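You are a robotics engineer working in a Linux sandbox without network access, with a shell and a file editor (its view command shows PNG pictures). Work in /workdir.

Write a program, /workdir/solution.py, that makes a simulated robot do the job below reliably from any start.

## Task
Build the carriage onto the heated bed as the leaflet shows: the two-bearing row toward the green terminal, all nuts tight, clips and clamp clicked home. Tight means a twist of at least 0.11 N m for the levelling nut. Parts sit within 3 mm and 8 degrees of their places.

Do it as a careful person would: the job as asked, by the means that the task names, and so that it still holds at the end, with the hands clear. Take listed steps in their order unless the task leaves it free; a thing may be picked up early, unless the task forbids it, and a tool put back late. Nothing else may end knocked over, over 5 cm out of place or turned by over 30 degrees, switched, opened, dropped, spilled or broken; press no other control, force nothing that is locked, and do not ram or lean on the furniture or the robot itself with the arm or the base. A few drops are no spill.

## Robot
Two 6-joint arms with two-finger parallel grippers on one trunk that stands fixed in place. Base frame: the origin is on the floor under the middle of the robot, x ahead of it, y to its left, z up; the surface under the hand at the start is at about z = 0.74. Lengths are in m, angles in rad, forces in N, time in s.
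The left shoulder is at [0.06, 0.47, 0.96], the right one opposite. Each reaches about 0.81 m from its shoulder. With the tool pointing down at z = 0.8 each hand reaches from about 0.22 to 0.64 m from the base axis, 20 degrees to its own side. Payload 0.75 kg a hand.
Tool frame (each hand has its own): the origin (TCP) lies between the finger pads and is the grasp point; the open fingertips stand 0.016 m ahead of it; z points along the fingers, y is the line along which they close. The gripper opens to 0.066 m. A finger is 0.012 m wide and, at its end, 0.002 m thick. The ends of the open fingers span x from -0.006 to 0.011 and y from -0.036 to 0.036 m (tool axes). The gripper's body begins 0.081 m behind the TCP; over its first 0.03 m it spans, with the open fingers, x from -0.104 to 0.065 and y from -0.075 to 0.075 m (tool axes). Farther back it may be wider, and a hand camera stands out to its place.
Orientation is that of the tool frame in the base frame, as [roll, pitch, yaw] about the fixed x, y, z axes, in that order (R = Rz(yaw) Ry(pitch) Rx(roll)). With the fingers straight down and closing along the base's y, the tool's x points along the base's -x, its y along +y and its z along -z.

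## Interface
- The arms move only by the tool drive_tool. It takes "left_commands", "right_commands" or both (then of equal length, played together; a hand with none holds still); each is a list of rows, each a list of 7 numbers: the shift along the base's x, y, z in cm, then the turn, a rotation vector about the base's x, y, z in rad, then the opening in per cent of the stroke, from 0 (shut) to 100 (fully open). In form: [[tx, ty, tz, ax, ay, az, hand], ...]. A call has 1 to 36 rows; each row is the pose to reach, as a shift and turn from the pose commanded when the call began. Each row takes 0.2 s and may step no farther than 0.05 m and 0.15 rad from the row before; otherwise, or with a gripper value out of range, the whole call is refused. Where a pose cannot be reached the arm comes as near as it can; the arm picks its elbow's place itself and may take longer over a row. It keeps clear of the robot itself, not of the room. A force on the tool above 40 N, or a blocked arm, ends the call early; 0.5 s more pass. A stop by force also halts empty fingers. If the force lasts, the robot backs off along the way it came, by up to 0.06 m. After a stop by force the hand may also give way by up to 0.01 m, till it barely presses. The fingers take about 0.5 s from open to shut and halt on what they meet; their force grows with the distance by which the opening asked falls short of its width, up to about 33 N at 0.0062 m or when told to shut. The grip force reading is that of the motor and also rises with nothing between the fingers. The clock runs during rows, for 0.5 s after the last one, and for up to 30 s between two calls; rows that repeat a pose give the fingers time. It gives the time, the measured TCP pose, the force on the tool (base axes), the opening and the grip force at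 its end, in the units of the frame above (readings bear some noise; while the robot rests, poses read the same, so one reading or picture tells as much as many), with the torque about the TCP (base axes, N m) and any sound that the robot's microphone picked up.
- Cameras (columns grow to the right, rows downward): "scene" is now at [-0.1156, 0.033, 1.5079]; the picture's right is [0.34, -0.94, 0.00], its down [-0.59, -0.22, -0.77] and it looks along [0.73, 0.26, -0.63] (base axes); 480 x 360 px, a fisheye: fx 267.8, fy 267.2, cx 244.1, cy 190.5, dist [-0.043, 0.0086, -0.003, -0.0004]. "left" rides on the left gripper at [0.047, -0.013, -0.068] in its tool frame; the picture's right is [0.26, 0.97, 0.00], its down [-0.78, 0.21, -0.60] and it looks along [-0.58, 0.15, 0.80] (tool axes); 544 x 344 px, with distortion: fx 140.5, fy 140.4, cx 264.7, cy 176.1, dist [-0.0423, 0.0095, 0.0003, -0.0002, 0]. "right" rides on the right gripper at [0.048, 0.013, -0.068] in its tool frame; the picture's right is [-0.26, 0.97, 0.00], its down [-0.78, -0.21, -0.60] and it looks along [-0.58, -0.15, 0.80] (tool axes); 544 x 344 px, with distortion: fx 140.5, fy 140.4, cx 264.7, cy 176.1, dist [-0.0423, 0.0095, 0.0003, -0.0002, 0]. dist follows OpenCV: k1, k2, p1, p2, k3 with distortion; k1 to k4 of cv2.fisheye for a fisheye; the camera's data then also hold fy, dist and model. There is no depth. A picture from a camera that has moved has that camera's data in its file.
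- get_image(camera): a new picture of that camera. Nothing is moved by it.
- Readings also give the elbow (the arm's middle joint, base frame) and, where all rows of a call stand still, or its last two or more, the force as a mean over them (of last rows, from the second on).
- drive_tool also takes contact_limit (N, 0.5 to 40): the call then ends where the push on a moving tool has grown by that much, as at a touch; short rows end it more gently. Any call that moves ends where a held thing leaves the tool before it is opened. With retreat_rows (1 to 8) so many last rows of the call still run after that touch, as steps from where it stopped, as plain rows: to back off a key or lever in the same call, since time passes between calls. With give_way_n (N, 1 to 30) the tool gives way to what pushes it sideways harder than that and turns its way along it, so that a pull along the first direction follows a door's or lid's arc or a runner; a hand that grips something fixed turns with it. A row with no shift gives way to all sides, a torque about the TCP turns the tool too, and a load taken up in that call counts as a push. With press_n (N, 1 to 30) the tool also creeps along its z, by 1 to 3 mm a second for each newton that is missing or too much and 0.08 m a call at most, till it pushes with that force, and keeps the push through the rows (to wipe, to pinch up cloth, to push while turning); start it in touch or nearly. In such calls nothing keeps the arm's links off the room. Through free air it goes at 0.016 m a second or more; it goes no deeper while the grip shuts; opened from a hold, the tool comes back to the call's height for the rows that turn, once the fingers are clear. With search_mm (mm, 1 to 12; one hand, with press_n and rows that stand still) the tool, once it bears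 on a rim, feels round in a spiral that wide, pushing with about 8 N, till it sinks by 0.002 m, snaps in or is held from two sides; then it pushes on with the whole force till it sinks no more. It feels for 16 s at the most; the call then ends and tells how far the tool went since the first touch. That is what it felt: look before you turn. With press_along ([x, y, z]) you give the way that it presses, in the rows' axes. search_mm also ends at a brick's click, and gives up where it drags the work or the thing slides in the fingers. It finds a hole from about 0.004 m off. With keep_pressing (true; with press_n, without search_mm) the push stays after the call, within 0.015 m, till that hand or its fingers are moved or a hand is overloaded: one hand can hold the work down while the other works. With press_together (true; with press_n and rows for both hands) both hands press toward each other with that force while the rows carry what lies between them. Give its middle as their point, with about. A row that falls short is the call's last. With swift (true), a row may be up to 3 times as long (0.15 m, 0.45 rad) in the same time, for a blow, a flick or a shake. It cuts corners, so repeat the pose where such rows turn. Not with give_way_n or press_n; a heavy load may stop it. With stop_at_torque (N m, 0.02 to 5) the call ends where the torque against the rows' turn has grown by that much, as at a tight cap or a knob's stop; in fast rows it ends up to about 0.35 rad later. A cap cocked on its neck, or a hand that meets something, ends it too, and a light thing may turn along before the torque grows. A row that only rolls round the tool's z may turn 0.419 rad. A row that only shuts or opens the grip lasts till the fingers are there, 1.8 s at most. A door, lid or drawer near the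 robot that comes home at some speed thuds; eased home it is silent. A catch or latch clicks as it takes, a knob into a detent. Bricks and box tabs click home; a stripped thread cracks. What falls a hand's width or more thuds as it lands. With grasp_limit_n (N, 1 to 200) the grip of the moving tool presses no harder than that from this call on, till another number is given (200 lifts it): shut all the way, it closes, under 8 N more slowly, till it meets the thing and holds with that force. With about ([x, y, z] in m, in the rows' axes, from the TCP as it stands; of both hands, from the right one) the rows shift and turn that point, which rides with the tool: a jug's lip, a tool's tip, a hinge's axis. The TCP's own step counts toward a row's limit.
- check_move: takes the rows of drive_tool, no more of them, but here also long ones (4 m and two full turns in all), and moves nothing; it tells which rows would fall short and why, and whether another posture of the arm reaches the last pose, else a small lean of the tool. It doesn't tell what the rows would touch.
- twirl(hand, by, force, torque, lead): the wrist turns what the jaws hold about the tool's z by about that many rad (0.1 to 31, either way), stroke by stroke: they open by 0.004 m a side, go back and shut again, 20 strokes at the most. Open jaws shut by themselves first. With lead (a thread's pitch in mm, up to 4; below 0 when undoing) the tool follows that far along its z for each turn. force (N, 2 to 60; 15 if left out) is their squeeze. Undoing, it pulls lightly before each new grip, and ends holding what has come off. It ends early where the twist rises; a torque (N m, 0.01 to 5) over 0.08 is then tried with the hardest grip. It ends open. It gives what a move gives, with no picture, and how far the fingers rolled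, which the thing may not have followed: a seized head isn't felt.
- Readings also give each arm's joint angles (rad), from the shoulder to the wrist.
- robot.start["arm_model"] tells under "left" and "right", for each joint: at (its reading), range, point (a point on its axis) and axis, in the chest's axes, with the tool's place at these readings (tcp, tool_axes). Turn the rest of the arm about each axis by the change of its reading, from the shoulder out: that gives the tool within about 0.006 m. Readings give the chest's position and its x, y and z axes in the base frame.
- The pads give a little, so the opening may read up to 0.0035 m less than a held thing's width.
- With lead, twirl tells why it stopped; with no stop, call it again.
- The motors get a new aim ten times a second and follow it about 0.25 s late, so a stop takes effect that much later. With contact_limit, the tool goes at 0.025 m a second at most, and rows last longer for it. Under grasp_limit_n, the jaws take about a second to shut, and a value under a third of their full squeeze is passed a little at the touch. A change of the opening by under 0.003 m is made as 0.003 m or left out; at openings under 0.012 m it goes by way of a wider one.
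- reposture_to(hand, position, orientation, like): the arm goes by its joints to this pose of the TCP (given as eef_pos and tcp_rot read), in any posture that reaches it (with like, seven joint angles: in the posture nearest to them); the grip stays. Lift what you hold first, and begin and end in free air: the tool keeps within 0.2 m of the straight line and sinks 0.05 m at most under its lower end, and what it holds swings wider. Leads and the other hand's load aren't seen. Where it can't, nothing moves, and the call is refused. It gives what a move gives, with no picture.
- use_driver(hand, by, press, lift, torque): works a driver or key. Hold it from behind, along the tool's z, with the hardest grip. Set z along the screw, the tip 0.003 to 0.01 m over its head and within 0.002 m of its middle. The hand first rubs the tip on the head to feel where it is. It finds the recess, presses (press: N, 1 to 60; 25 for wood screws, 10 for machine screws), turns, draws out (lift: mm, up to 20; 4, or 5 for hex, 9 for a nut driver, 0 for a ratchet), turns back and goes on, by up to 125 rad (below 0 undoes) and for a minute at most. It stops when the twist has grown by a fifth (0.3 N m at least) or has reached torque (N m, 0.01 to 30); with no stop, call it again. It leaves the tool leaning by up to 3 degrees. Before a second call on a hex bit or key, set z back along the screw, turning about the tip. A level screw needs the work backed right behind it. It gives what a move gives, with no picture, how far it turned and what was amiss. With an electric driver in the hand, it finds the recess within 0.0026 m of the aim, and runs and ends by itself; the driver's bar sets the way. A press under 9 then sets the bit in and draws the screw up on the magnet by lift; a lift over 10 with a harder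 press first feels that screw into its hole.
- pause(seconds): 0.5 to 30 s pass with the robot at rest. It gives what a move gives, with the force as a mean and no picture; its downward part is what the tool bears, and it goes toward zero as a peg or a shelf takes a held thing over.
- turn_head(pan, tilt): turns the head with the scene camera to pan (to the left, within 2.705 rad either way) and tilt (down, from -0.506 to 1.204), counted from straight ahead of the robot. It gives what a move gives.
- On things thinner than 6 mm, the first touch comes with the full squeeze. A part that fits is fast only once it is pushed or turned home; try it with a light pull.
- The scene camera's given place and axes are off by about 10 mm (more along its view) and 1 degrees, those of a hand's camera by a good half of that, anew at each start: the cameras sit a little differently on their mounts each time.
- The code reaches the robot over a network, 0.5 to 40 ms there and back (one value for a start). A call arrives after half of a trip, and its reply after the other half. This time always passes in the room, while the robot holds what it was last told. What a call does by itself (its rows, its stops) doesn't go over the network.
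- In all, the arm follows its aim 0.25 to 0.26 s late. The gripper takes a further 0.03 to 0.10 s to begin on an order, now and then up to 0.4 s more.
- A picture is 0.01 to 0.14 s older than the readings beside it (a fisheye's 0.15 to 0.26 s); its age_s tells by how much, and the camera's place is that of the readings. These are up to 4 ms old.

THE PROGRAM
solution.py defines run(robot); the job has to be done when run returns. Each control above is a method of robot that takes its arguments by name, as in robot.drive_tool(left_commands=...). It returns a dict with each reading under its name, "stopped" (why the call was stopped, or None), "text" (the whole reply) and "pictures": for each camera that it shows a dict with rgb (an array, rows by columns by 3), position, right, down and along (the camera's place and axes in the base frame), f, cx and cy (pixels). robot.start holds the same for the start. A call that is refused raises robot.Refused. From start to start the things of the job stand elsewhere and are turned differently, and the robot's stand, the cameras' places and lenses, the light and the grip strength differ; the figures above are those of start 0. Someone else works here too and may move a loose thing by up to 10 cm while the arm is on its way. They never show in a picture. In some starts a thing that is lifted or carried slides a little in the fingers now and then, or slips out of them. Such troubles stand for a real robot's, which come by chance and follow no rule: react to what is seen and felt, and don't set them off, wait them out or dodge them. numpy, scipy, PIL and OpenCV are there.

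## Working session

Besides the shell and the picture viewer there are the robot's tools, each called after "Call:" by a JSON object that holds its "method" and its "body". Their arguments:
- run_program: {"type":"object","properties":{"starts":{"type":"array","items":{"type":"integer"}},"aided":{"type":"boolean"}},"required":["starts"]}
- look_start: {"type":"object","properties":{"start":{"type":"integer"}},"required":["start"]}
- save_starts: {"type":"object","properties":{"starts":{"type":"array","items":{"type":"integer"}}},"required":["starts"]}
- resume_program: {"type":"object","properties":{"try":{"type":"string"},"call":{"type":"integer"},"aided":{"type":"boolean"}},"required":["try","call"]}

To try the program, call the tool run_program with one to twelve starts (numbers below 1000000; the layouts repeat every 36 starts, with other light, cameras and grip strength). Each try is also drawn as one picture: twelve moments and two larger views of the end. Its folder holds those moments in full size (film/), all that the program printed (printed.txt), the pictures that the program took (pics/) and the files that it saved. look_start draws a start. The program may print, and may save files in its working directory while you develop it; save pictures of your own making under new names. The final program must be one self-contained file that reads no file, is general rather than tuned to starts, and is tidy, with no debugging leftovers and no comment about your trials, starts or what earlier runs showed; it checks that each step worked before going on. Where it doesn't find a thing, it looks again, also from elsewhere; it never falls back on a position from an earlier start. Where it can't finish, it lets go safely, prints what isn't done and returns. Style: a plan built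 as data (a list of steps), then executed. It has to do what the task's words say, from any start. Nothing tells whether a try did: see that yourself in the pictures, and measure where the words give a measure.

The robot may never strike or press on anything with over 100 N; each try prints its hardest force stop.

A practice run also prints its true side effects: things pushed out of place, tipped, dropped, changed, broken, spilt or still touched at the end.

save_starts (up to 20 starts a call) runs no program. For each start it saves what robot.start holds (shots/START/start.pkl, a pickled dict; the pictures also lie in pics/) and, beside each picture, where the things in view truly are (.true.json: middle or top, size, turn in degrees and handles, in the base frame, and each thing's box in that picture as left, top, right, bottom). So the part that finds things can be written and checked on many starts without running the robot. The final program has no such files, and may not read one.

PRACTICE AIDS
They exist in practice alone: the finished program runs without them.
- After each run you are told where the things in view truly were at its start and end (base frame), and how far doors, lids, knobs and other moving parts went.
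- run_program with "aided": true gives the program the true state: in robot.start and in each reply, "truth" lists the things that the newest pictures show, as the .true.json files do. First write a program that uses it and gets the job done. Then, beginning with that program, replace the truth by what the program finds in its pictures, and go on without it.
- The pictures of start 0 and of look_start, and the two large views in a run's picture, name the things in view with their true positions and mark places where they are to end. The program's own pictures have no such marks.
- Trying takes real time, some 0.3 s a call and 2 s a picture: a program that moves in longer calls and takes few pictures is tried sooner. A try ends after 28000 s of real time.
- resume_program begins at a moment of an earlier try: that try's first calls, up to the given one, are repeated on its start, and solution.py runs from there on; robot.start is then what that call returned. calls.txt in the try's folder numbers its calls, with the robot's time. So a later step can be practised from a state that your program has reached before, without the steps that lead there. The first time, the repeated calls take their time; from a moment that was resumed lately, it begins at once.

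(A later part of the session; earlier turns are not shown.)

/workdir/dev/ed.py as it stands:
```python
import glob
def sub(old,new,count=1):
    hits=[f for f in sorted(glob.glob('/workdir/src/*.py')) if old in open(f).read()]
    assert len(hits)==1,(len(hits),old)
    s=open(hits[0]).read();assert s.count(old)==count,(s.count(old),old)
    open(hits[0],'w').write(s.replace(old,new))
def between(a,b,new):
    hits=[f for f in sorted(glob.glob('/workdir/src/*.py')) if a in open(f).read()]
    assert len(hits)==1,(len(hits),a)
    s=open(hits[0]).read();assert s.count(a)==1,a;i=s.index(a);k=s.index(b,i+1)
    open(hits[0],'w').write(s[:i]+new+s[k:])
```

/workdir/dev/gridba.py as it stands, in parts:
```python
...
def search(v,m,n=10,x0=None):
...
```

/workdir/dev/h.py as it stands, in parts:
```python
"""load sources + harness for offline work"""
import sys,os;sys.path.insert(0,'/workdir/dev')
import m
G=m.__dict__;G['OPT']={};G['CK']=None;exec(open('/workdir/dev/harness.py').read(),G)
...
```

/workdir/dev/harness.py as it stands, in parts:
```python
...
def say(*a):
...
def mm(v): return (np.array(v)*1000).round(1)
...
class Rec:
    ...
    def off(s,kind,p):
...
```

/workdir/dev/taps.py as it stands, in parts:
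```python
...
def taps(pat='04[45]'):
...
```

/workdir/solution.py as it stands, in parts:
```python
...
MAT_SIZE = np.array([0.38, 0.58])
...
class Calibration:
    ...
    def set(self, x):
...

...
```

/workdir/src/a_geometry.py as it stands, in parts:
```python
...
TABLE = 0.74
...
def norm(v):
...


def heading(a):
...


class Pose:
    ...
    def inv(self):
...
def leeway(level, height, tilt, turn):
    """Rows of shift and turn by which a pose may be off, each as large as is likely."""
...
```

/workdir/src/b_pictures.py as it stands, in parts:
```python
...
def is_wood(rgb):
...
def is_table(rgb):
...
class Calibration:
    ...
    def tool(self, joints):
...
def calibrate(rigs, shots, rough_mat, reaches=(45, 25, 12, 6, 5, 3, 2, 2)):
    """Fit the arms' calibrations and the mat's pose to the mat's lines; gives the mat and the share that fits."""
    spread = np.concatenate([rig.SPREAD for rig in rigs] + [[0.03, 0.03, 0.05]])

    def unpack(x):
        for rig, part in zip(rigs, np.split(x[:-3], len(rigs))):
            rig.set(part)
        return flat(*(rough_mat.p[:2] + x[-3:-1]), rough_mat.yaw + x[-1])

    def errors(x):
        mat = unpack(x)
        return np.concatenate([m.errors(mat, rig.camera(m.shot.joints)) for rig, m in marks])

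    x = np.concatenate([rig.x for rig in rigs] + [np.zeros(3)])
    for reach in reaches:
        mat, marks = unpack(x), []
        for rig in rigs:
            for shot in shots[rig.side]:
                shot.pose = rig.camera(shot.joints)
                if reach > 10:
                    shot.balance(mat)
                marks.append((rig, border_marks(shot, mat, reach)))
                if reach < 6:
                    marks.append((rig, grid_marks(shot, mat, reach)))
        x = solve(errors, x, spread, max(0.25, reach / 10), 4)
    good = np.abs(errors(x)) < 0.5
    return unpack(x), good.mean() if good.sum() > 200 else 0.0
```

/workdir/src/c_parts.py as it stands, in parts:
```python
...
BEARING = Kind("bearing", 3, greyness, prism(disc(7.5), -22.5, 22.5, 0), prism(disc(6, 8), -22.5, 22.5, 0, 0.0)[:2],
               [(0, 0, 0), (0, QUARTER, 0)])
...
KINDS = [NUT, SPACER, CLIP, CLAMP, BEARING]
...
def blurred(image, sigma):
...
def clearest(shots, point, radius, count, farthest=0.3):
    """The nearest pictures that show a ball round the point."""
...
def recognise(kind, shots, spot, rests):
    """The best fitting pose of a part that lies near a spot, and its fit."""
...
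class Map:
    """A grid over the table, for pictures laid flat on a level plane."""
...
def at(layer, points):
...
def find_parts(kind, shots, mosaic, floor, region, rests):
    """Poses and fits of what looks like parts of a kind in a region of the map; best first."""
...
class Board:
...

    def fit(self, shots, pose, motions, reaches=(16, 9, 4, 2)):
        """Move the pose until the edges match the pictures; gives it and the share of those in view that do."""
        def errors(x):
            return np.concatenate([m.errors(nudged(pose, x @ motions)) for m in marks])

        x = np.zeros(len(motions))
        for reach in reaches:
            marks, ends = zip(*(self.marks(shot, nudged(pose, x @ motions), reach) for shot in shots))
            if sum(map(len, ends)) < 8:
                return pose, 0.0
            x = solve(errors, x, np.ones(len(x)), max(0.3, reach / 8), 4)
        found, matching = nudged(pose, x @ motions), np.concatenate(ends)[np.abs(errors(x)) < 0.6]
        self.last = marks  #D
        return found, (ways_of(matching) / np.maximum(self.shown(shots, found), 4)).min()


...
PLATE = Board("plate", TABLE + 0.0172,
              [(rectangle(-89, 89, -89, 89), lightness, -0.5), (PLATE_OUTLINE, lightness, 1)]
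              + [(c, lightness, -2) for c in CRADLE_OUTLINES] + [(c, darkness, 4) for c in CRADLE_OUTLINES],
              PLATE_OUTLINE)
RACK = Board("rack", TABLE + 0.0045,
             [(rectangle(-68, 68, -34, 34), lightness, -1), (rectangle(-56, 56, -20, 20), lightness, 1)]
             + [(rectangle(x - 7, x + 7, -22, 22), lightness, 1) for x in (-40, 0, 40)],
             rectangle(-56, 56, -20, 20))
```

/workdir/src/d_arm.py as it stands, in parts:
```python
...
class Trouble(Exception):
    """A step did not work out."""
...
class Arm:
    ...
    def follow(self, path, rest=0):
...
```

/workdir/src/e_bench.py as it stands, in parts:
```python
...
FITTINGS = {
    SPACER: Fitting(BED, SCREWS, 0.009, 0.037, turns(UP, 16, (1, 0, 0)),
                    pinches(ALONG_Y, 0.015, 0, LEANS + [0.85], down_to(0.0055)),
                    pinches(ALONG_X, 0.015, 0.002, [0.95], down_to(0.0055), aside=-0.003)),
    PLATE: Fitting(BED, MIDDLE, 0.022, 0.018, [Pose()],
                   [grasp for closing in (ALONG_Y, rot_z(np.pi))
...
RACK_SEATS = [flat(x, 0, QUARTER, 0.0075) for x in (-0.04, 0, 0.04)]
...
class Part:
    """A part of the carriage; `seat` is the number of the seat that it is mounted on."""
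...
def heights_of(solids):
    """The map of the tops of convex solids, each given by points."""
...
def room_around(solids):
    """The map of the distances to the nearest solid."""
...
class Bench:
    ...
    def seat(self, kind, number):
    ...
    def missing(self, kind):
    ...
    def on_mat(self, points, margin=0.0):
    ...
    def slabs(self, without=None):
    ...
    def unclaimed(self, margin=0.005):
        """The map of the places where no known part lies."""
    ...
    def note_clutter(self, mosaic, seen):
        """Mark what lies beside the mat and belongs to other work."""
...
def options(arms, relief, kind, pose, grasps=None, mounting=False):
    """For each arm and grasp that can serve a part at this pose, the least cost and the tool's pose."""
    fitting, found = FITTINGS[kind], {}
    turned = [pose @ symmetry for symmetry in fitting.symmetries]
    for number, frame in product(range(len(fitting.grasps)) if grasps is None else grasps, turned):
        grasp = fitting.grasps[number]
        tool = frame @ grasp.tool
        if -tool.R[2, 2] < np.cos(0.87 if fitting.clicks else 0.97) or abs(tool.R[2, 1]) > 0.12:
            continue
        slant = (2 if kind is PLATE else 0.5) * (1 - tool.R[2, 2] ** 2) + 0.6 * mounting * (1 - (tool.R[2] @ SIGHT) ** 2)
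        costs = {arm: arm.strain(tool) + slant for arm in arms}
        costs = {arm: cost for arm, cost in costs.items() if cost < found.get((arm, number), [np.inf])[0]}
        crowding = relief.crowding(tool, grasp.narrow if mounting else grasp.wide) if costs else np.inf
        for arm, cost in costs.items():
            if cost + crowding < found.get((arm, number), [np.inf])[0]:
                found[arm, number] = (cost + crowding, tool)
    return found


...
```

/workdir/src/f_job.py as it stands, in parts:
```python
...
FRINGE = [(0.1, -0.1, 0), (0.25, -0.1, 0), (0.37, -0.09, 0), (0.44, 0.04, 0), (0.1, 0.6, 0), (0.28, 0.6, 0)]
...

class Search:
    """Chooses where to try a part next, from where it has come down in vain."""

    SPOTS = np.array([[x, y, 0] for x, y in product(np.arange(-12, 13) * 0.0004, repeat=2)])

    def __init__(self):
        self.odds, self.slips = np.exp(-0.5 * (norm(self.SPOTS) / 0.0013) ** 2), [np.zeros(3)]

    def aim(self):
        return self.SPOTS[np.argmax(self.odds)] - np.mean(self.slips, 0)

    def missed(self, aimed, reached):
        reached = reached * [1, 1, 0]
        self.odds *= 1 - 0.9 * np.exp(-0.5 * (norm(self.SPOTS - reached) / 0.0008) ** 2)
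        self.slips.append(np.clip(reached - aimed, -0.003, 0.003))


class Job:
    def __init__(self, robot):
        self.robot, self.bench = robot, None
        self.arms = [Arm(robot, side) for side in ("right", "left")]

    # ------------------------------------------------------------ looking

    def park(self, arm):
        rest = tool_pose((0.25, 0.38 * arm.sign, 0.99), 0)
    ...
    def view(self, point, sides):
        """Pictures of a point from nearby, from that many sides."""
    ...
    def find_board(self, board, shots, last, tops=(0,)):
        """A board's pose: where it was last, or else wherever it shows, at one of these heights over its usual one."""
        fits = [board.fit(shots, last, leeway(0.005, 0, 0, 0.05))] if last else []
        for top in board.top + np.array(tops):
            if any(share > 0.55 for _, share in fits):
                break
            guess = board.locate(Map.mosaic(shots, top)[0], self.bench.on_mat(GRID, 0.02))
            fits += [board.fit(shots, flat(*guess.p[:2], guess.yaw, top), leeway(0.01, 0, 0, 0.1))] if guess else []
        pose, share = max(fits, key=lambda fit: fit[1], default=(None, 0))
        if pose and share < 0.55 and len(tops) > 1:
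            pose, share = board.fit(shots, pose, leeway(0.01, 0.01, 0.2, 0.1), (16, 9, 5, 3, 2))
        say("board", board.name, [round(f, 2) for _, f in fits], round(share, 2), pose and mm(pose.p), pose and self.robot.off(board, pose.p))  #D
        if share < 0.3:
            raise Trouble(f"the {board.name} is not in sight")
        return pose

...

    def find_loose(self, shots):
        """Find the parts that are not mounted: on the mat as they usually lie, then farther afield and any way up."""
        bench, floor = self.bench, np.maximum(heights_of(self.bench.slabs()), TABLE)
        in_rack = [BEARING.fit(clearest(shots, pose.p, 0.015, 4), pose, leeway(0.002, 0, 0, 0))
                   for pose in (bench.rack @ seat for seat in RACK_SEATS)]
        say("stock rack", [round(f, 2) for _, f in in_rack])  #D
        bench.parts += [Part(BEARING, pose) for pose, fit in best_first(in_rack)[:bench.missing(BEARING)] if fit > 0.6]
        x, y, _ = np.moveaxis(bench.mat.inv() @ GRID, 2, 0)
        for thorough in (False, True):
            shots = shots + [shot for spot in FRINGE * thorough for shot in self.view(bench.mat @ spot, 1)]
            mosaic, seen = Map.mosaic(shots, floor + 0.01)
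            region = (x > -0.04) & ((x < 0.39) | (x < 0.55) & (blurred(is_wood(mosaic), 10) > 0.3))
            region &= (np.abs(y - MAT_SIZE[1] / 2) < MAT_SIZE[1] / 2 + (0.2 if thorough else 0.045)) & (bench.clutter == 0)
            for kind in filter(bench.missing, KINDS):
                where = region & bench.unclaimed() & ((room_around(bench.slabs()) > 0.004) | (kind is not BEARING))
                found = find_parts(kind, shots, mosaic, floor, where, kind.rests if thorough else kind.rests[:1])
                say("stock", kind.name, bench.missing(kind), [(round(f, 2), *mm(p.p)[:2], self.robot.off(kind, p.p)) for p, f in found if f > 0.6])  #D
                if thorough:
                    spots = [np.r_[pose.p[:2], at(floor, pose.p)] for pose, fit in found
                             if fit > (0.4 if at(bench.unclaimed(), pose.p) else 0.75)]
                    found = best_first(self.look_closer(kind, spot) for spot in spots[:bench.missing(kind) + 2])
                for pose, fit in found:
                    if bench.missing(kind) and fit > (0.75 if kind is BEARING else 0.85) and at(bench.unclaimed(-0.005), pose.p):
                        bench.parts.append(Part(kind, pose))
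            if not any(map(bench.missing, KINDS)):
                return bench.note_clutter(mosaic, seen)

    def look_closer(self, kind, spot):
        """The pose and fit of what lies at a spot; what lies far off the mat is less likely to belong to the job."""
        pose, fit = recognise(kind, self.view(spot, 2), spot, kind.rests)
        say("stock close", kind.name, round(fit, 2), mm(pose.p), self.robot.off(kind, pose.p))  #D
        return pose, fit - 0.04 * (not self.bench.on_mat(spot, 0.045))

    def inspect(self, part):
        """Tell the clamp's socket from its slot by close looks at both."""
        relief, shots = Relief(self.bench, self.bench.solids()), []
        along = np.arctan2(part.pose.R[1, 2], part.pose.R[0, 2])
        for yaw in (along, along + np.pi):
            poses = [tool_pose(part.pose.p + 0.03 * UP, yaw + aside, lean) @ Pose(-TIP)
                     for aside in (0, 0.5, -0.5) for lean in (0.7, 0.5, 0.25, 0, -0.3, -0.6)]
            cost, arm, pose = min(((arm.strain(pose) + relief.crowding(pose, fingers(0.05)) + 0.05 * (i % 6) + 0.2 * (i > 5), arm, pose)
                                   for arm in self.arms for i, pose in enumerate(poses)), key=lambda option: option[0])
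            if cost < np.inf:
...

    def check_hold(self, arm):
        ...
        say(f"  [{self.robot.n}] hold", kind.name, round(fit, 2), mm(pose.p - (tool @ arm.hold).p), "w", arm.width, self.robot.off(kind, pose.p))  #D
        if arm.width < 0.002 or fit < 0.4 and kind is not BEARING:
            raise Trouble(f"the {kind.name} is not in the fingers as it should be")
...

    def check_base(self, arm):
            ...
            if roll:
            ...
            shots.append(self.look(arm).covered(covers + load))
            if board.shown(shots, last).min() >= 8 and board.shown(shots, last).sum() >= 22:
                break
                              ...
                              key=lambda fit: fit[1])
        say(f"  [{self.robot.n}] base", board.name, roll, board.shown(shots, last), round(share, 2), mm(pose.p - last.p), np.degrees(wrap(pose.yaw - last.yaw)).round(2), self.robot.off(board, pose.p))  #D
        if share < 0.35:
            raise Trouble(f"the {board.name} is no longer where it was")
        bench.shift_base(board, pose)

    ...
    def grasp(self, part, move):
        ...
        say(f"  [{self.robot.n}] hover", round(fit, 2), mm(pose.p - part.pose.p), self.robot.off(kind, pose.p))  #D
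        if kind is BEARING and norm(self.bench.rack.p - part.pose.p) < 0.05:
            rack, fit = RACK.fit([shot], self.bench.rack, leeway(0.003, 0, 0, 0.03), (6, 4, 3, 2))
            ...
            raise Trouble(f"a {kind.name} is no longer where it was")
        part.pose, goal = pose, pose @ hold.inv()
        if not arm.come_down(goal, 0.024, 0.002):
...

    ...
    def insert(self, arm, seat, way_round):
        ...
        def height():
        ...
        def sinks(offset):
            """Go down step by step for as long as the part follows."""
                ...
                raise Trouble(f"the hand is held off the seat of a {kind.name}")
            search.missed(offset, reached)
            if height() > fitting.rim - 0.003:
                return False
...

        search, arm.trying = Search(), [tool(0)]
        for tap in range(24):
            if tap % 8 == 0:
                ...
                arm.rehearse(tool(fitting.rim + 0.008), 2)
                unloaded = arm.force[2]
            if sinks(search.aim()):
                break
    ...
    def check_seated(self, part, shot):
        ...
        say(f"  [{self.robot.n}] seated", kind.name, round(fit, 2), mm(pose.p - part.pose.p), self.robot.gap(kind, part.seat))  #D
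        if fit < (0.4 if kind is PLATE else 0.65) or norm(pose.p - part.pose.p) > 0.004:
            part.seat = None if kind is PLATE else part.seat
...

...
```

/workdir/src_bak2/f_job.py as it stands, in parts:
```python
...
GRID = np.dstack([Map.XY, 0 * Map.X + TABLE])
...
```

View /tmp/m.png

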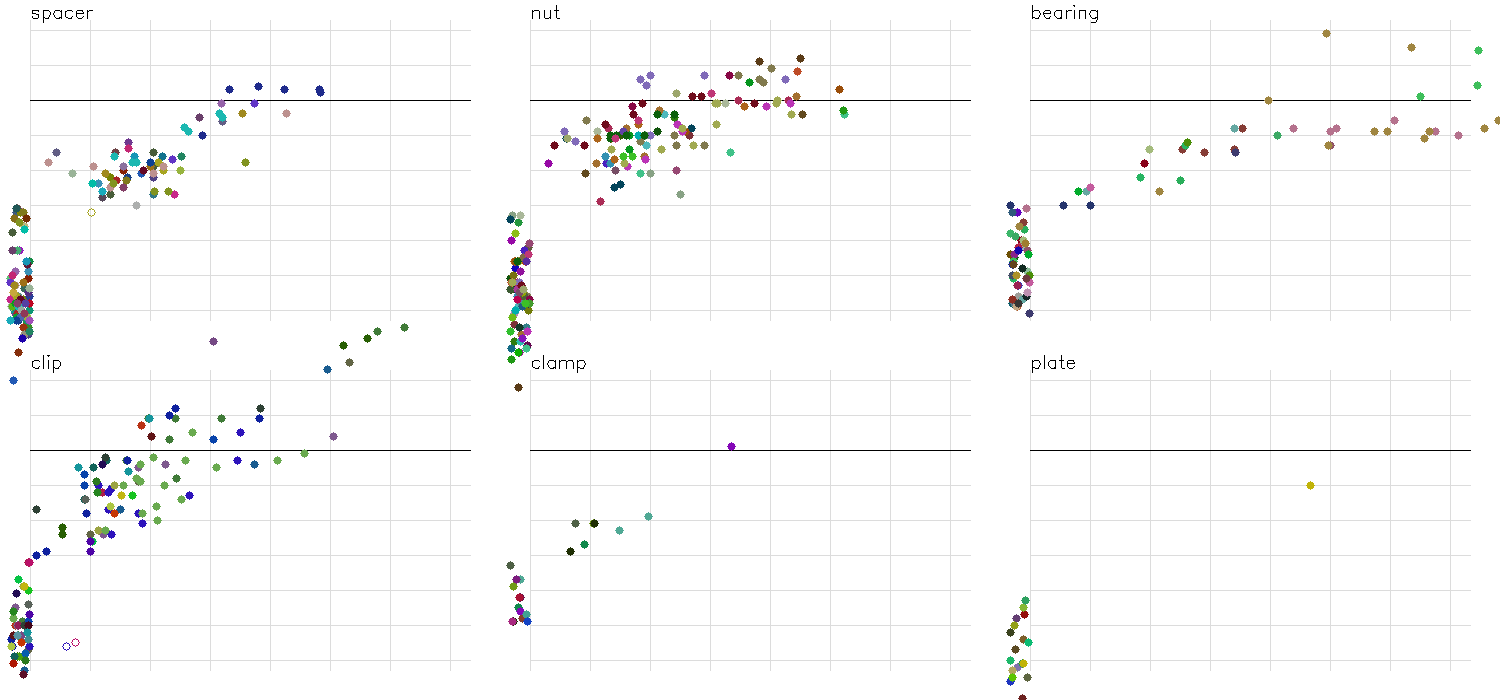

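```bash
cd /workdir; cat > /tmp/e.py <<'E'
import sys;sys.path.insert(0,'/workdir/dev')
from ed import *
between('class Search:','class Job:','''class Search:
    """Chooses where to try a part next. One that comes down in vain sinks the deeper the nearer it is to its seat."""

    SPOTS = np.stack(np.meshgrid(*[np.arange(-20, 21) * 0.0003] * 2, [0]), -1)[:, :, 0]

    def __init__(self, spread):
        self.odds = (1 + (norm(self.SPOTS) / spread) ** 2 / 4) ** -3
        self.slips, self.misfits = [np.zeros(3)], []

    def aim(self):
        odds = self.odds.copy()
        if self.misfits:
            level = np.sum(self.misfits, 0) / (len(self.misfits) + 0.5)
            odds *= np.prod((1 + ((self.misfits - level) / 0.0005) ** 2 / 5) ** -3, 0) / (1 + (level / 0.0014) ** 2) ** 2
        return self.SPOTS.reshape(-1, 3)[np.argmax(blurred(odds / odds.max(), 2))] - np.mean(self.slips, 0)

    def missed(self, aimed, reached, over_rim):
        reached = reached * [1, 1, 0]
        distance = norm(self.SPOTS - reached)
        self.odds *= 1 - 0.9 * np.exp(-0.5 * (distance / 0.0008) ** 2)
        self.misfits.append(over_rim + 0.0029 - 0.7 * np.minimum(distance, 0.0045))
        self.slips.append(np.clip(reached - aimed, -0.003, 0.003))


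''')
sub('''            search.missed(offset, reached)
''','''            search.missed(offset, reached, height() - fitting.rim)
''')
sub('''        search, arm.trying = Search(), [tool(0)]
''','''        arm.trying = [tool(0)]
''')
sub('''                unloaded = arm.force[2]
            if sinks(''','''                search, unloaded = Search(0.0011 + 0.0001 * tap), arm.force[2]
            if sinks(''')
E
python3 /tmp/e.py; cat > /tmp/t.py <<'E'
import sys;sys.path.insert(0,'/workdir/dev')
from h import *
from taps import taps
class Old:
    SPOTS = np.array([[x, y, 0] for x, y in product(np.arange(-12, 13) * 0.0004, repeat=2)])
    def __init__(self): self.odds, self.slips = np.exp(-0.5 * (norm(self.SPOTS) / 0.0013) ** 2), [np.zeros(3)]
    def aim(self): return self.SPOTS[np.argmax(self.odds)] - np.mean(self.slips, 0)
    def missed(self, aimed, reached,h):
        self.odds *= 1 - 0.9 * np.exp(-0.5 * (norm(self.SPOTS - reached) / 0.0008) ** 2);self.slips.append(np.clip(reached - aimed, -0.003, 0.003))
rng=np.random.default_rng(0);xy=np.array([1,1,0])*1e-3
for off in(0,2,3,4.5):
  for new in(0,1):
    N=[]
    for _ in range(200):
        a=rng.uniform(0,6.3);hole=rng.normal(0,.8,3)*xy+heading(a)*off*1e-3;sy=rng.normal(0,.7,3)*xy;c=rng.normal(-2.9,.7);sl=rng.uniform(.5,.9);s=Old()
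        for n in range(24):
            if n%8==0:
                if new: s=Search(0.0011+0.0001*n)
                H=hole+rng.normal(0,.4,3)*xy
            aim=s.aim();p=aim+sy+rng.normal(0,.6,3)*xy;r=norm(p+rng.normal(0,.3,3)*xy-H)*1e3
            if r<rng.uniform(.6,1.3): break
            s.missed(aim,p,(c+sl*min(r,4.3)+rng.normal(0,.35))*1e-3)
        else: n=24
        N.append(n+1)
    N=np.array(N);print(off,'new' if new else 'old',N.mean().round(1),(N>8).mean(),(N>24).mean())
for c in taps():
    t=c['t'];t0=t[t[:,6]==0]
    if len(t0)>=6 and c['kind'] in('spacer','nut','clip'):
        s=Search(.0011)
        for r in t0[:-1] if len(t0)==len(t) else t0: s.missed(np.r_[r[2:4],0]/1e3,np.r_[r[2:4],0]/1e3,r[4]/1e3-FITTINGS[G[c['kind'].upper()]].rim)
        print(c['run'],c['kind'],len(t),mm(s.aim())[:2],t[-1,2:4] if c['ok'] else '-')
E
python3 /tmp/t.py
```

```text
0 old 5.2 0.16 0.025
0 new 3.6 0.04 0.0
2 old 11.5 0.54 0.155
2 new 6.0 0.165 0.01
3 old 16.8 0.78 0.33
3 new 8.4 0.26 0.05
4.5 old 24.0 0.995 0.87
4.5 new 14.2 0.59 0.185
044:1[747] clip 9 [-0.6 -1.2] [-1.5 -1.6]
044:13[404] nut 24 [-0.3 -3. ] -
044:3[410] nut 10 [-0.3 -0.9] [-0.1 -2.3]
044:7[320] nut 24 [-0.9  0.9] -
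044:9[145] spacer 7 [-2.4  0.9] [-1.9  3.1]
045:10[636] clip 8 [-2.1 -0.6] [-1.2 -0.2]
045:12[386] nut 9 [ 0.  -2.7] [-0.9 -0.7]
045:12[743] clip 12 [-1.8  0. ] [-1.1  0.6]
045:16[258] nut 6 [ 1.2 -1.8] [-0.1 -1.4]
045:17[234] spacer 7 [0.6 0.6] [-0.4  1. ]
045:19[163] spacer 8 [-1.8  0.9] [-1.7  1.2]
045:19[299] nut 6 [ 0.6 -1.8] [-0.5 -1.5]
045:19[1209] clip 24 [ 0.3 -1.8] -
045:2[254] nut 9 [ 0.  -3.6] [ 0.  -1.4]
045:2[637] clip 17 [ 0.6 -2.4] [-1.3 -1.4]
045:21[167] spacer 24 [ 0.6 -0.9] -
045:21[434] nut 8 [ 1.8 -1.2] [ 0.9 -1.3]
045:22[236] nut 7 [-1.5 -1.2] [-2. -1.]
045:22[274] nut 24 [ 0.3 -3. ] -
045:30[512] nut 12 [ 0.3 -2.7] [-0.7 -2.3]
```

```bash
cd /workdir; dev/lg 045_start19 1205 1335 120 | cut -c1-105 | awk 'NR<8 || NR%2' | head -44; echo; dev/lg 045_start30 355 460 130 | head -24; dev/lg 045_start30 810 912 130
```

```text
 [1207] set down r miss [-0.2 -1. -0.1] 0.5 F [-8.6 -9. 3.9] w 0.0224
[1209] take clip right [480.2 -149. 747.] 0.87 leans 0.85 -0.72
 [1212] hover 0.98 [-1.4 0.3 0.] T[5 1 0]t90
 [1213] down r miss [-0.1 -0.2 -1.] 0.4 F [-3.2 -5.5 3.7] w 0.0445
 [1220] base plate 1.2 [11. 24.] 1.0 [1.2 -1. 0.] 0.11 T[3 1 5]
 [1221] hold clip 0.98 [0.1 -0.5 -0.5] w 0.0286 T[4 2 -1]
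 [1224] tap [0. 0.] h 8.7 xy [-0.1 -0.3] F 8.9 G[1 -1 8] t0 y-91
 [1226] tap [-1.2 0.5] h 8.7 xy [-0. 1.1] F 7.0 G[0 -1 8] t0 y-91
 [1228] low h 3.2 F 5.9 G[0 -1 3] t0 y-91
 [1230] press F 11.3 [399.4 28. 791.7] 
 [1232] press F 21.2 [399.6 28. 791.4] 
 [1234] press F 29.0 [399.6 27.5 790.5] 
 [1238] low h 2.1 F 4.3 G[0 -2 2] t3 y-91
 [1240] press F 12.6 [399.7 27.6 791.1] 
 [1242] press F 20.0 [399.9 27.8 790.7] 
 [1244] press F 27.4 [400. 27.5 790.] 
 [1248] tap [1.4 -1.6] h 5.7 xy [0.1 -0.3] F 0.4 G[0 -3 6] t5 y-91
 [1250] press F 7.1 [399.5 27.4 790.4] 
 [1252] press F 14.0 [400. 27.2 789.7] 
 [1254] press F 23.9 [399.9 27.4 789.6] 
 [1256] press F 29.2 [400.2 27.3 788.8] 
 [1260] low h 1.1 F 2.5 G[-1 -2 2] t6 y-91
 [1262] press F 10.8 [399.8 27.5 789.8] 
 [1264] press F 20.3 [400.1 27.9 789.1] 
 [1266] press F 26.6 [400.1 27.8 788.9] 
 [1270] tap [-1.1 -1.4] h 5.5 xy [0.1 -0.2] F 1.1 G[-1 -2 7] t6 y-91
 [1272] press F 4.3 [398.6 27.5 790.] 
 [1274] press F 11.3 [399. 27.6 789.2] 
 [1276] press F 21.0 [399.1 27.7 788.9] 
 [1278] press F 28.5 [399.2 27.4 788.7] 
 [1286] hold clip 0.99 [-0.1 -0.1 0.3] w 0.0286 T[4 2 1]t6
 [1290] tap [1.7 -1.9] h 12.5 xy [4.3 -0.9] F 7.4 G[4 -1 14] t6 y-91
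 [1292] tap [1. -2.3] h 12.1 xy [4.2 -0.7] F 7.9 G[4 -1 13] t4 y-90
 [1294] tap [0.6 -2.4] h 3.8 xy [-0.2 -1.3] F 0.3 G[0 -2 5] t3 y-90
 [1296] press F 5.8 [400. 29.5 790.3] 
 [1298] press F 15.0 [400.3 29.5 789.3] 
 [1300] press F 24.0 [400.8 29.9 788.8] 
 [1302] press F 29.2 [400.5 29. 787.8] 
 [1306] low h 2.0 F 4.9 G[0 -3 4] t6 y-90
 [1308] press F 10.6 [400.6 29.3 788.7] 
 [1310] press F 20.0 [400.7 29.4 788.3] 
 [1312] press F 26.3 [401. 29.4 788.2] 
 [1316] tap [1.6 -0.8] h 11.7 xy [3.8 0.7] F 8.1 G[4 -1 14] t6 y-91
 [1322] hold clip 0.99 [0. -0.1 0.5] w 0.0286 T[4 2 2]t5

 [355] low h 0.3 F 1.3 G[-1 -1 2] t0 y-32
 [358] seated spacer 0.81 [-0.7 -0.1 0.] G[-1 -1 1] t0 y-32
== 6 put on the plate call 358 t 615 real 924
 [362] base bed 0 [17. 12.] 0.86 [0.1 0.2 0.] 0.05 T[-3 5 17]
[362] take plate left [516.6 198.4 757.2] 0.43 leans -0.1 -0.1
 [365] hover 0.88 [0.4 -0.2 0.] T[-6 7 5]
 [366] down l miss [-0.7 2.3 -2.4] 0.4 F [0.3 -0.5 2.3] w 0.0151
 [367] down l miss [1.4 -0.3 0.3] 0.4 F [-7.2 4. 4.] w 0.0151
 [368] touch l miss [0.1 0.1 0.4] 0.1 F [-3.3 2.5 8.7] w 0.0148
 ! 371 stopped in row 11 (left hand): the held thing left the tool
TROUBLE [371] put on the plate: stopped in row 11 (left hand): the held thing left the tool
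[811] take bearing right [457.3 -209.7 752.] 0.07 leans 0.0 -0.2
 [814] hover 0.91 [1.5 -0.8 0.] T[-4 8 0]t90
 rack 0.89 [-0.4 0.3 0.] T[-2 6 0]t90
 [815] down r miss [-0.1 0. 0.4] 0.4 F [-0.3 -0.6 1.6] w 0.0603
 [822] base plate 1.2 [25. 13.] 0.9 [-0.3 -0.5 0.] -0.59 T[-4 6 5]
 [823] hold bearing 0.95 [0.3 1. 0.5] w 0.0441 T[-4 5 0]t89
 [826] tap [0. 0.] h 0.2 xy [0.2 -0.5] F 2.3 G[0 0 1] t90 y3
 ! 828 stopped in row 4 (right hand): the held thing left the tool
TROUBLE [828] lay in bearing 1: stopped in row 4 (right hand): the held thing left the tool
== 16 lay in bearing 2 call 925 t 1499 real 2154
```

```bash
cd /workdir; cat > dev/st3.py <<'E'
import re,glob,sys,numpy as np
for kind in('clip','clamp'):
  out=[]
  for f in sorted(glob.glob(f'/workdir/runs/{sys.argv[1]}_*/say.txt')):
    k=None;F=[];done=False
    for l in open(f):
        if ' take ' in l: k=l.split()[2];lean=l.split()[-1];tag=f.split('start')[1].split('/')[0]+l.split()[0]
        m=re.search(r'press F (\S+) \[.*\] ?(.*)',l)
        if m and k==kind: F.append(float(m[1]));done=done or m[2].strip()
        elif F and not l.startswith('   !'):
            out.append((done,F[-2] if done and len(F)>1 else F[-1],lean,tag,len(F)));F=[];done=False
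  print(kind,'last before snap',sorted((round(o[1]),o[2]) for o in out if o[0])[::1]);print(' sounds',set(o[0] for o in out));print(' no snap',[(round(o[1]),)+o[2:] for o in out if not o[0]])
E
python3 dev/st3.py '04[45]' | tr -d "'" | cut -c1-1500;  dev/lg 045_start19 1333 1480 120 | grep -v "down\|hover" | head -30
```

```text
clip last before snap [(15, -0.85), (16, -0.72), (17, -0.72), (17, -0.72), (17, -0.72), (17, -0.72), (17, -0.72), (17, -0.85), (17, -0.85), (18, -0.72), (18, -0.72), (18, -0.72), (18, -0.72), (18, -0.72), (18, -0.72), (18, -0.72), (18, -0.85), (19, -0.2), (19, -0.72), (19, -0.72), (19, -0.72), (19, -0.72), (19, -0.85), (19, -0.85), (19, -0.85), (19, -0.85), (20, -0.72), (20, -0.72), (20, -0.72), (20, -0.72), (20, -0.72), (20, -0.72), (20, -0.85), (20, 0.85), (21, -0.72), (21, -0.72), (21, -0.85), (21, -0.85), (21, -0.85), (22, -0.72), (22, -0.85)]
 sounds {snap, }
 no snap [(29, -0.72, 19[1209], 6), (30, -0.72, 19[1209], 7), (29, -0.72, 19[1209], 7), (31, -0.72, 19[1209], 7), (28, -0.72, 19[1209], 7), (29, -0.72, 19[1209], 7), (31, -0.72, 19[1209], 7), (32, -0.72, 19[1451], 8)]
clamp last before snap [(11, -0.2), (12, -0.2), (12, -0.2), (12, -0.2), (12, -0.2), (12, -0.2), (12, 0.0), (13, -0.2), (13, -0.2), (13, -0.2), (13, 0.85), (14, -0.2), (14, 0.0)]
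 sounds {snap}
 no snap []
[1413] take clip right [480.6 -147.5 747.] 1.05 leans 0.85 -0.72
 [1424] base plate 1.2 [18. 16.] 0.91 [0.2 -0.4 0.] 0.14 T[4 1 5]
 [1425] hold clip 0.98 [-0.3 0.3 -0.4] w 0.0286 T[4 2 0]
 [1428] tap [0. 0.] h 2.9 xy [-0.9 -0.4] F 0.8 G[1 -1 3] t1 y-90
 [1429] low h 1.6 F 7.2 G[0 -1 2] t1 y-90
 [1430] press F 7.6 [340.6 4. 791.7] 
 [1431] press F 12.3 [340.9 4.2 791.6] 
 [1432] press F 16.8 [341. 4.4 791.3] 
 ! 1433 None snap False
 [1433] press F 18.7 [340.8 4.4 790.5] snap
 [1437] seated clip 0.99 [-0.1 0.9 0.] G[0 -1 1] t0 y-91
== 20 click home clip 3 call 1437 t 2195 real 3187
[1439] take clip left [611. 96.5 747.] 2.3 leans -0.4 -0.4
[1451] take clip left [369.9 170.3 747.] 0.83 leans 0.85 -0.72
 [1465] base plate 2.4 [9. 36.] 0.96 [-0.2 1.4 0.] -0.25 T[4 1 5]
 [1466] hold clip 0.98 [0.1 -0.7 -0.7] w 0.0286 T[4 1 1]t1
 [1469] tap [0. 0.] h 3.5 xy [-0.8 -0.8] F -0.6 G[0 -1 4] t1 y89
 [1470] low h 1.8 F 5.1 G[0 -2 3] t1 y89
 [1471] press F 8.5 [400.7 59.4 793.3] 
 [1472] press F 11.9 [401. 59.3 793.1] 
 [1473] press F 16.0 [401.1 59.2 792.8] 
 [1474] press F 18.6 [401. 59.1 792.3] 
 [1475] press F 22.6 [401. 58.9 792.1] 
 [1476] press F 25.4 [401. 58.6 791.8] 
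 [1477] press F 27.6 [401.1 58.4 791.6] 
 [1478] press F 32.5 [401.1 58.2 791.3] 
```

```bash
cd /workdir; cat > /tmp/e.py <<'E'
import sys;sys.path.insert(0,'/workdir/dev')
from ed import *
between('    def find_loose(self, shots):','    def inspect(self, part):','''    def find_loose(self, shots):
        """Find the parts that are not mounted: on the mat as they usually lie, then farther afield and any way up."""
        bench, floor = self.bench, np.maximum(heights_of(self.bench.slabs()), TABLE)
        for pose in (bench.rack @ seat for seat in RACK_SEATS):
            fit = BEARING.fit(clearest(shots, pose.p, 0.015, 4), pose, leeway(0.002, 0, 0, 0))[1]
            say("stock rack", round(fit, 2))  #D
            bench.parts += [Part(BEARING, pose)] if fit > 0.6 and bench.missing(BEARING) else []
        x, y, _ = np.moveaxis(bench.mat.inv() @ GRID, 2, 0)
        for thorough in (False, True):
            shots = shots + [shot for spot in FRINGE * thorough for shot in self.view(bench.mat @ spot, 1)]
            mosaic, seen = Map.mosaic(shots, floor + 0.01)
            region = (x > -0.04) & ((x < 0.39) | (x < 0.55) & (blurred(is_wood(mosaic), 10) > 0.3)) & (bench.clutter == 0)
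            region &= np.abs(y - MAT_SIZE[1] / 2) < MAT_SIZE[1] / 2 + (0.2 if thorough else 0.045)
            plain = (blurred(is_table(mosaic) & seen, 12) > 0.65) & (room_around(bench.slabs()) > 0.004)
            for kind in filter(bench.missing, KINDS):
                where = region & bench.unclaimed() & (plain | (kind is not BEARING))
                found = find_parts(kind, shots, mosaic, floor, where, kind.rests if thorough else kind.rests[:1])
                say("stock", kind.name, bench.missing(kind), [(round(f, 2), *mm(p.p)[:2], self.robot.off(kind, p.p)) for p, f in found if f > 0.6])  #D
                self.claim(kind, found, floor, 0.4 if thorough else 0.75)
            if not any(map(bench.missing, KINDS)):
                return bench.note_clutter(mosaic, seen)

    def claim(self, kind, found, floor, least):
        """Take the best finds for the missing parts; look closer at those that fit poorly or lie off the mat."""
        bench, sure = self.bench, 0.75 if kind is BEARING else 0.85
        for pose, fit in sorted(found, key=lambda find: -find[1] - 0.1 * bench.on_mat(find[0].p, 0.01)):
            if not bench.missing(kind) or fit < least or not at(bench.unclaimed(-0.005 if fit > 0.75 else 0.005), pose.p):
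                continue
            if fit < sure or not bench.on_mat(pose.p, 0.01):
                spot = np.r_[pose.p[:2], at(floor, pose.p)]
                pose, fit = recognise(kind, self.view(spot, 2), spot, kind.rests)
                say("stock close", kind.name, round(fit, 2), mm(pose.p), self.robot.off(kind, pose.p))  #D
            if fit >= sure and at(bench.unclaimed(-0.005), pose.p):
                bench.parts.append(Part(kind, pose))

''')
between('''            if board.shown(shots, last).min() >= 8''','''        say(f"  [{self.robot.n}] base"''','''            pose, share = board.fit(shots, last, leeway(0.004, 0, 0, 0.03))
            shown = board.shown(shots, last)
            if share > 0.45 and shown.min() >= 8 and shown.sum() >= 22:
                break
        if roll:
            arm.follow([start])
''')
sub('''        if share < 0.35:
            raise Trouble(f"the {board.name} is no longer''','''        if share < 0.3:
            raise Trouble(f"the {board.name} is no longer''')
between('''        if kind is BEARING and norm(self.bench.rack.p''','''        part.pose, goal = pose, pose @ hold.inv()''','''        if fit < (0.3 if kind is PLATE else 0.5 if kind is BEARING else 0.8):
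            raise Trouble(f"a {kind.name} is no longer where it was")
        if kind is BEARING and norm(self.bench.rack.p - part.pose.p) < 0.05:
            rack, fit = RACK.fit([shot], self.bench.rack, leeway(0.003, 0, 0, 0.03))
            pose = rack @ self.bench.rack.inv() @ part.pose if fit > 0.4 else part.pose
            say("    rack", round(fit, 2), mm(pose.p - part.pose.p), self.robot.off(kind, pose.p))  #D
''')
sub('if arm.width < 0.002 or fit < 0.4 and kind is not BEARING:','if arm.width < 0.002 or fit < {PLATE: 0.3, BEARING: -np.inf}.get(kind, 0.4):')
sub('if fit < (0.4 if kind is PLATE else 0.65)','if fit < (0.3 if kind is PLATE else 0.65)')
sub('''board.fit(shots, pose, leeway(0.01, 0.01, 0.2, 0.1), (16, 9, 5, 3, 2))''','''board.fit(shots, pose, leeway(0.01, 0.01, 0.2, 0.1))''')
sub('''    def fit(self, shots, pose, motions, reaches=(16, 9, 4, 2)):''','''    def fit(self, shots, pose, motions):''')
sub('''        for reach in reaches:
            marks, ends''','''        for reach in (16, 9, 4, 2):
            marks, ends''')
sub('''        if -tool.R[2, 2] < np.cos(0.87 if fitting.clicks else 0.97) or abs(tool.R[2, 1]) > 0.12:''','''        if -tool.R[2, 2] < np.cos(steepest) or abs(tool.R[2, 1]) > 0.12:''')
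sub('''    turned = [pose @ symmetry for symmetry in fitting.symmetries]
''','''    steepest = 0.45 if mounting and kind is BEARING else 0.87 if fitting.clicks else 0.97
    turned = [pose @ symmetry for symmetry in fitting.symmetries]
''')
E
python3 /tmp/e.py; sed -n '/def check_hold/,/def check_base/p' src/f_job.py; for r in runs/045_start*; do grep "stock close" $r/say.txt | head -8 | sed "s|^|${r#runs/045_}: |"; done | cut -c1-100
```

```text
    def check_hold(self, arm):
        """See where the part sits in the fingers."""
        kind, tool = arm.load.kind, arm.pose
        motions = np.array([np.r_[0.003 * np.cross(tool.R[:, 1], UP), 0, 0, 0], np.r_[0.002 * tool.R[:, 1], 0, 0, 0],
                            np.r_[0.0012 * UP, 0, 0, 0]])
        motions = leeway(0.002, 0.001, 0.02, 0.02) if kind is PLATE else motions
        pose, fit = kind.fit([self.look(arm)], tool @ arm.hold, motions)
        say(f"  [{self.robot.n}] hold", kind.name, round(fit, 2), mm(pose.p - (tool @ arm.hold).p), "w", arm.width, self.robot.off(kind, pose.p))  #D
        if arm.width < 0.002 or fit < {PLATE: 0.3, BEARING: -np.inf}.get(kind, 0.4):
            raise Trouble(f"the {kind.name} is not in the fingers as it should be")
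        if kind is not BEARING:
            arm.hold = tool.inv() @ pose

    def check_base(self, arm):
start2: stock close clip 0.95 [ 656.8 -337.1  747. ] T[-2  1  0]t90
start2: stock close clip 0.41 [623.2  38.9 751. ] T[  -2 -152   -4]t90
start2: stock close clip 0.35 [ 298.4 -203.9  747. ] T[-10  26   0]t90
start21: stock close clip 0.91 [ 691.9 -238.1  747. ] T[-2 -2  0]t90
start21: stock close clip 0.75 [591.2 -87.5 751. ] T[  99 -153   -4]t90
start21: stock close clip 0.92 [ 691.7 -238.   747. ] T[-2 -2  0]t90
start30: stock close clip 0.84 [ 638.5 -154.4  747. ] T[0 8 0]t90
start30: stock close clip 0.39 [ 639.4 -134.5  747. ] T[ -1 -11   0]t90
start30: stock close clip 0.97 [385.8   8.6 747. ] T[-4  5  0]t90
start30: stock close clip 0.84 [ 638.7 -154.2  747. ] T[-1  8  0]t90
start30: stock close clip 0.37 [ 639.3 -135.1  754.5] T[ -1 -11  -8]t90
start30: stock close clip 0.73 [365.7   6.1 747. ] T[16  8  0]t90
start30: stock close clip 0.84 [ 639.2 -154.5  747. ] T[-1  8  0]t90
start30: stock close clip 0.35 [ 638.5 -135.1  754.5] T[  0 -11  -8]t90
```

```bash
cd /workdir && ls && wc src/*.py && cat build.py
```

```text
build.py
dev
lay.py
old
pics
runs
shots
solution.py
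src
src_bak1
src_bak2
start0
tl.py
  139   566  4354 src/a_geometry.py
  297  1690 13175 src/b_pictures.py
  338  2225 17378 src/c_parts.py
  257  1555 12681 src/d_arm.py
  368  2536 20125 src/e_bench.py
  595  3578 32040 src/f_job.py
 1994 12150 99753 total
import sys,glob,base64,re
# build.py final | build.py [ck=file] [last=N] [strict=1]
src='\n\n\n'.join(open(f).read().strip('\n') for f in sorted(glob.glob('/workdir/src/*.py')))+'\n'
if sys.argv[1:]==['final']:
    src=re.sub(r'#F ','',''.join(l for l in src.splitlines(True) if not l.rstrip().endswith('#D')))
else:
    o=dict(a.split('=') for a in sys.argv[1:]);ck=o.pop('ck',None);extra=o.pop('x',None)
    src+='\n\nOPT=%r\nCK=%r\n'%({k:int(v) for k,v in o.items()},base64.b64encode(open(ck,'rb').read()) if ck else None)+open('/workdir/dev/harness.py').read()
    if extra: src+=open(extra).read()
open('/workdir/solution.py','w').write(src)
compile(src,'solution.py','exec')
```

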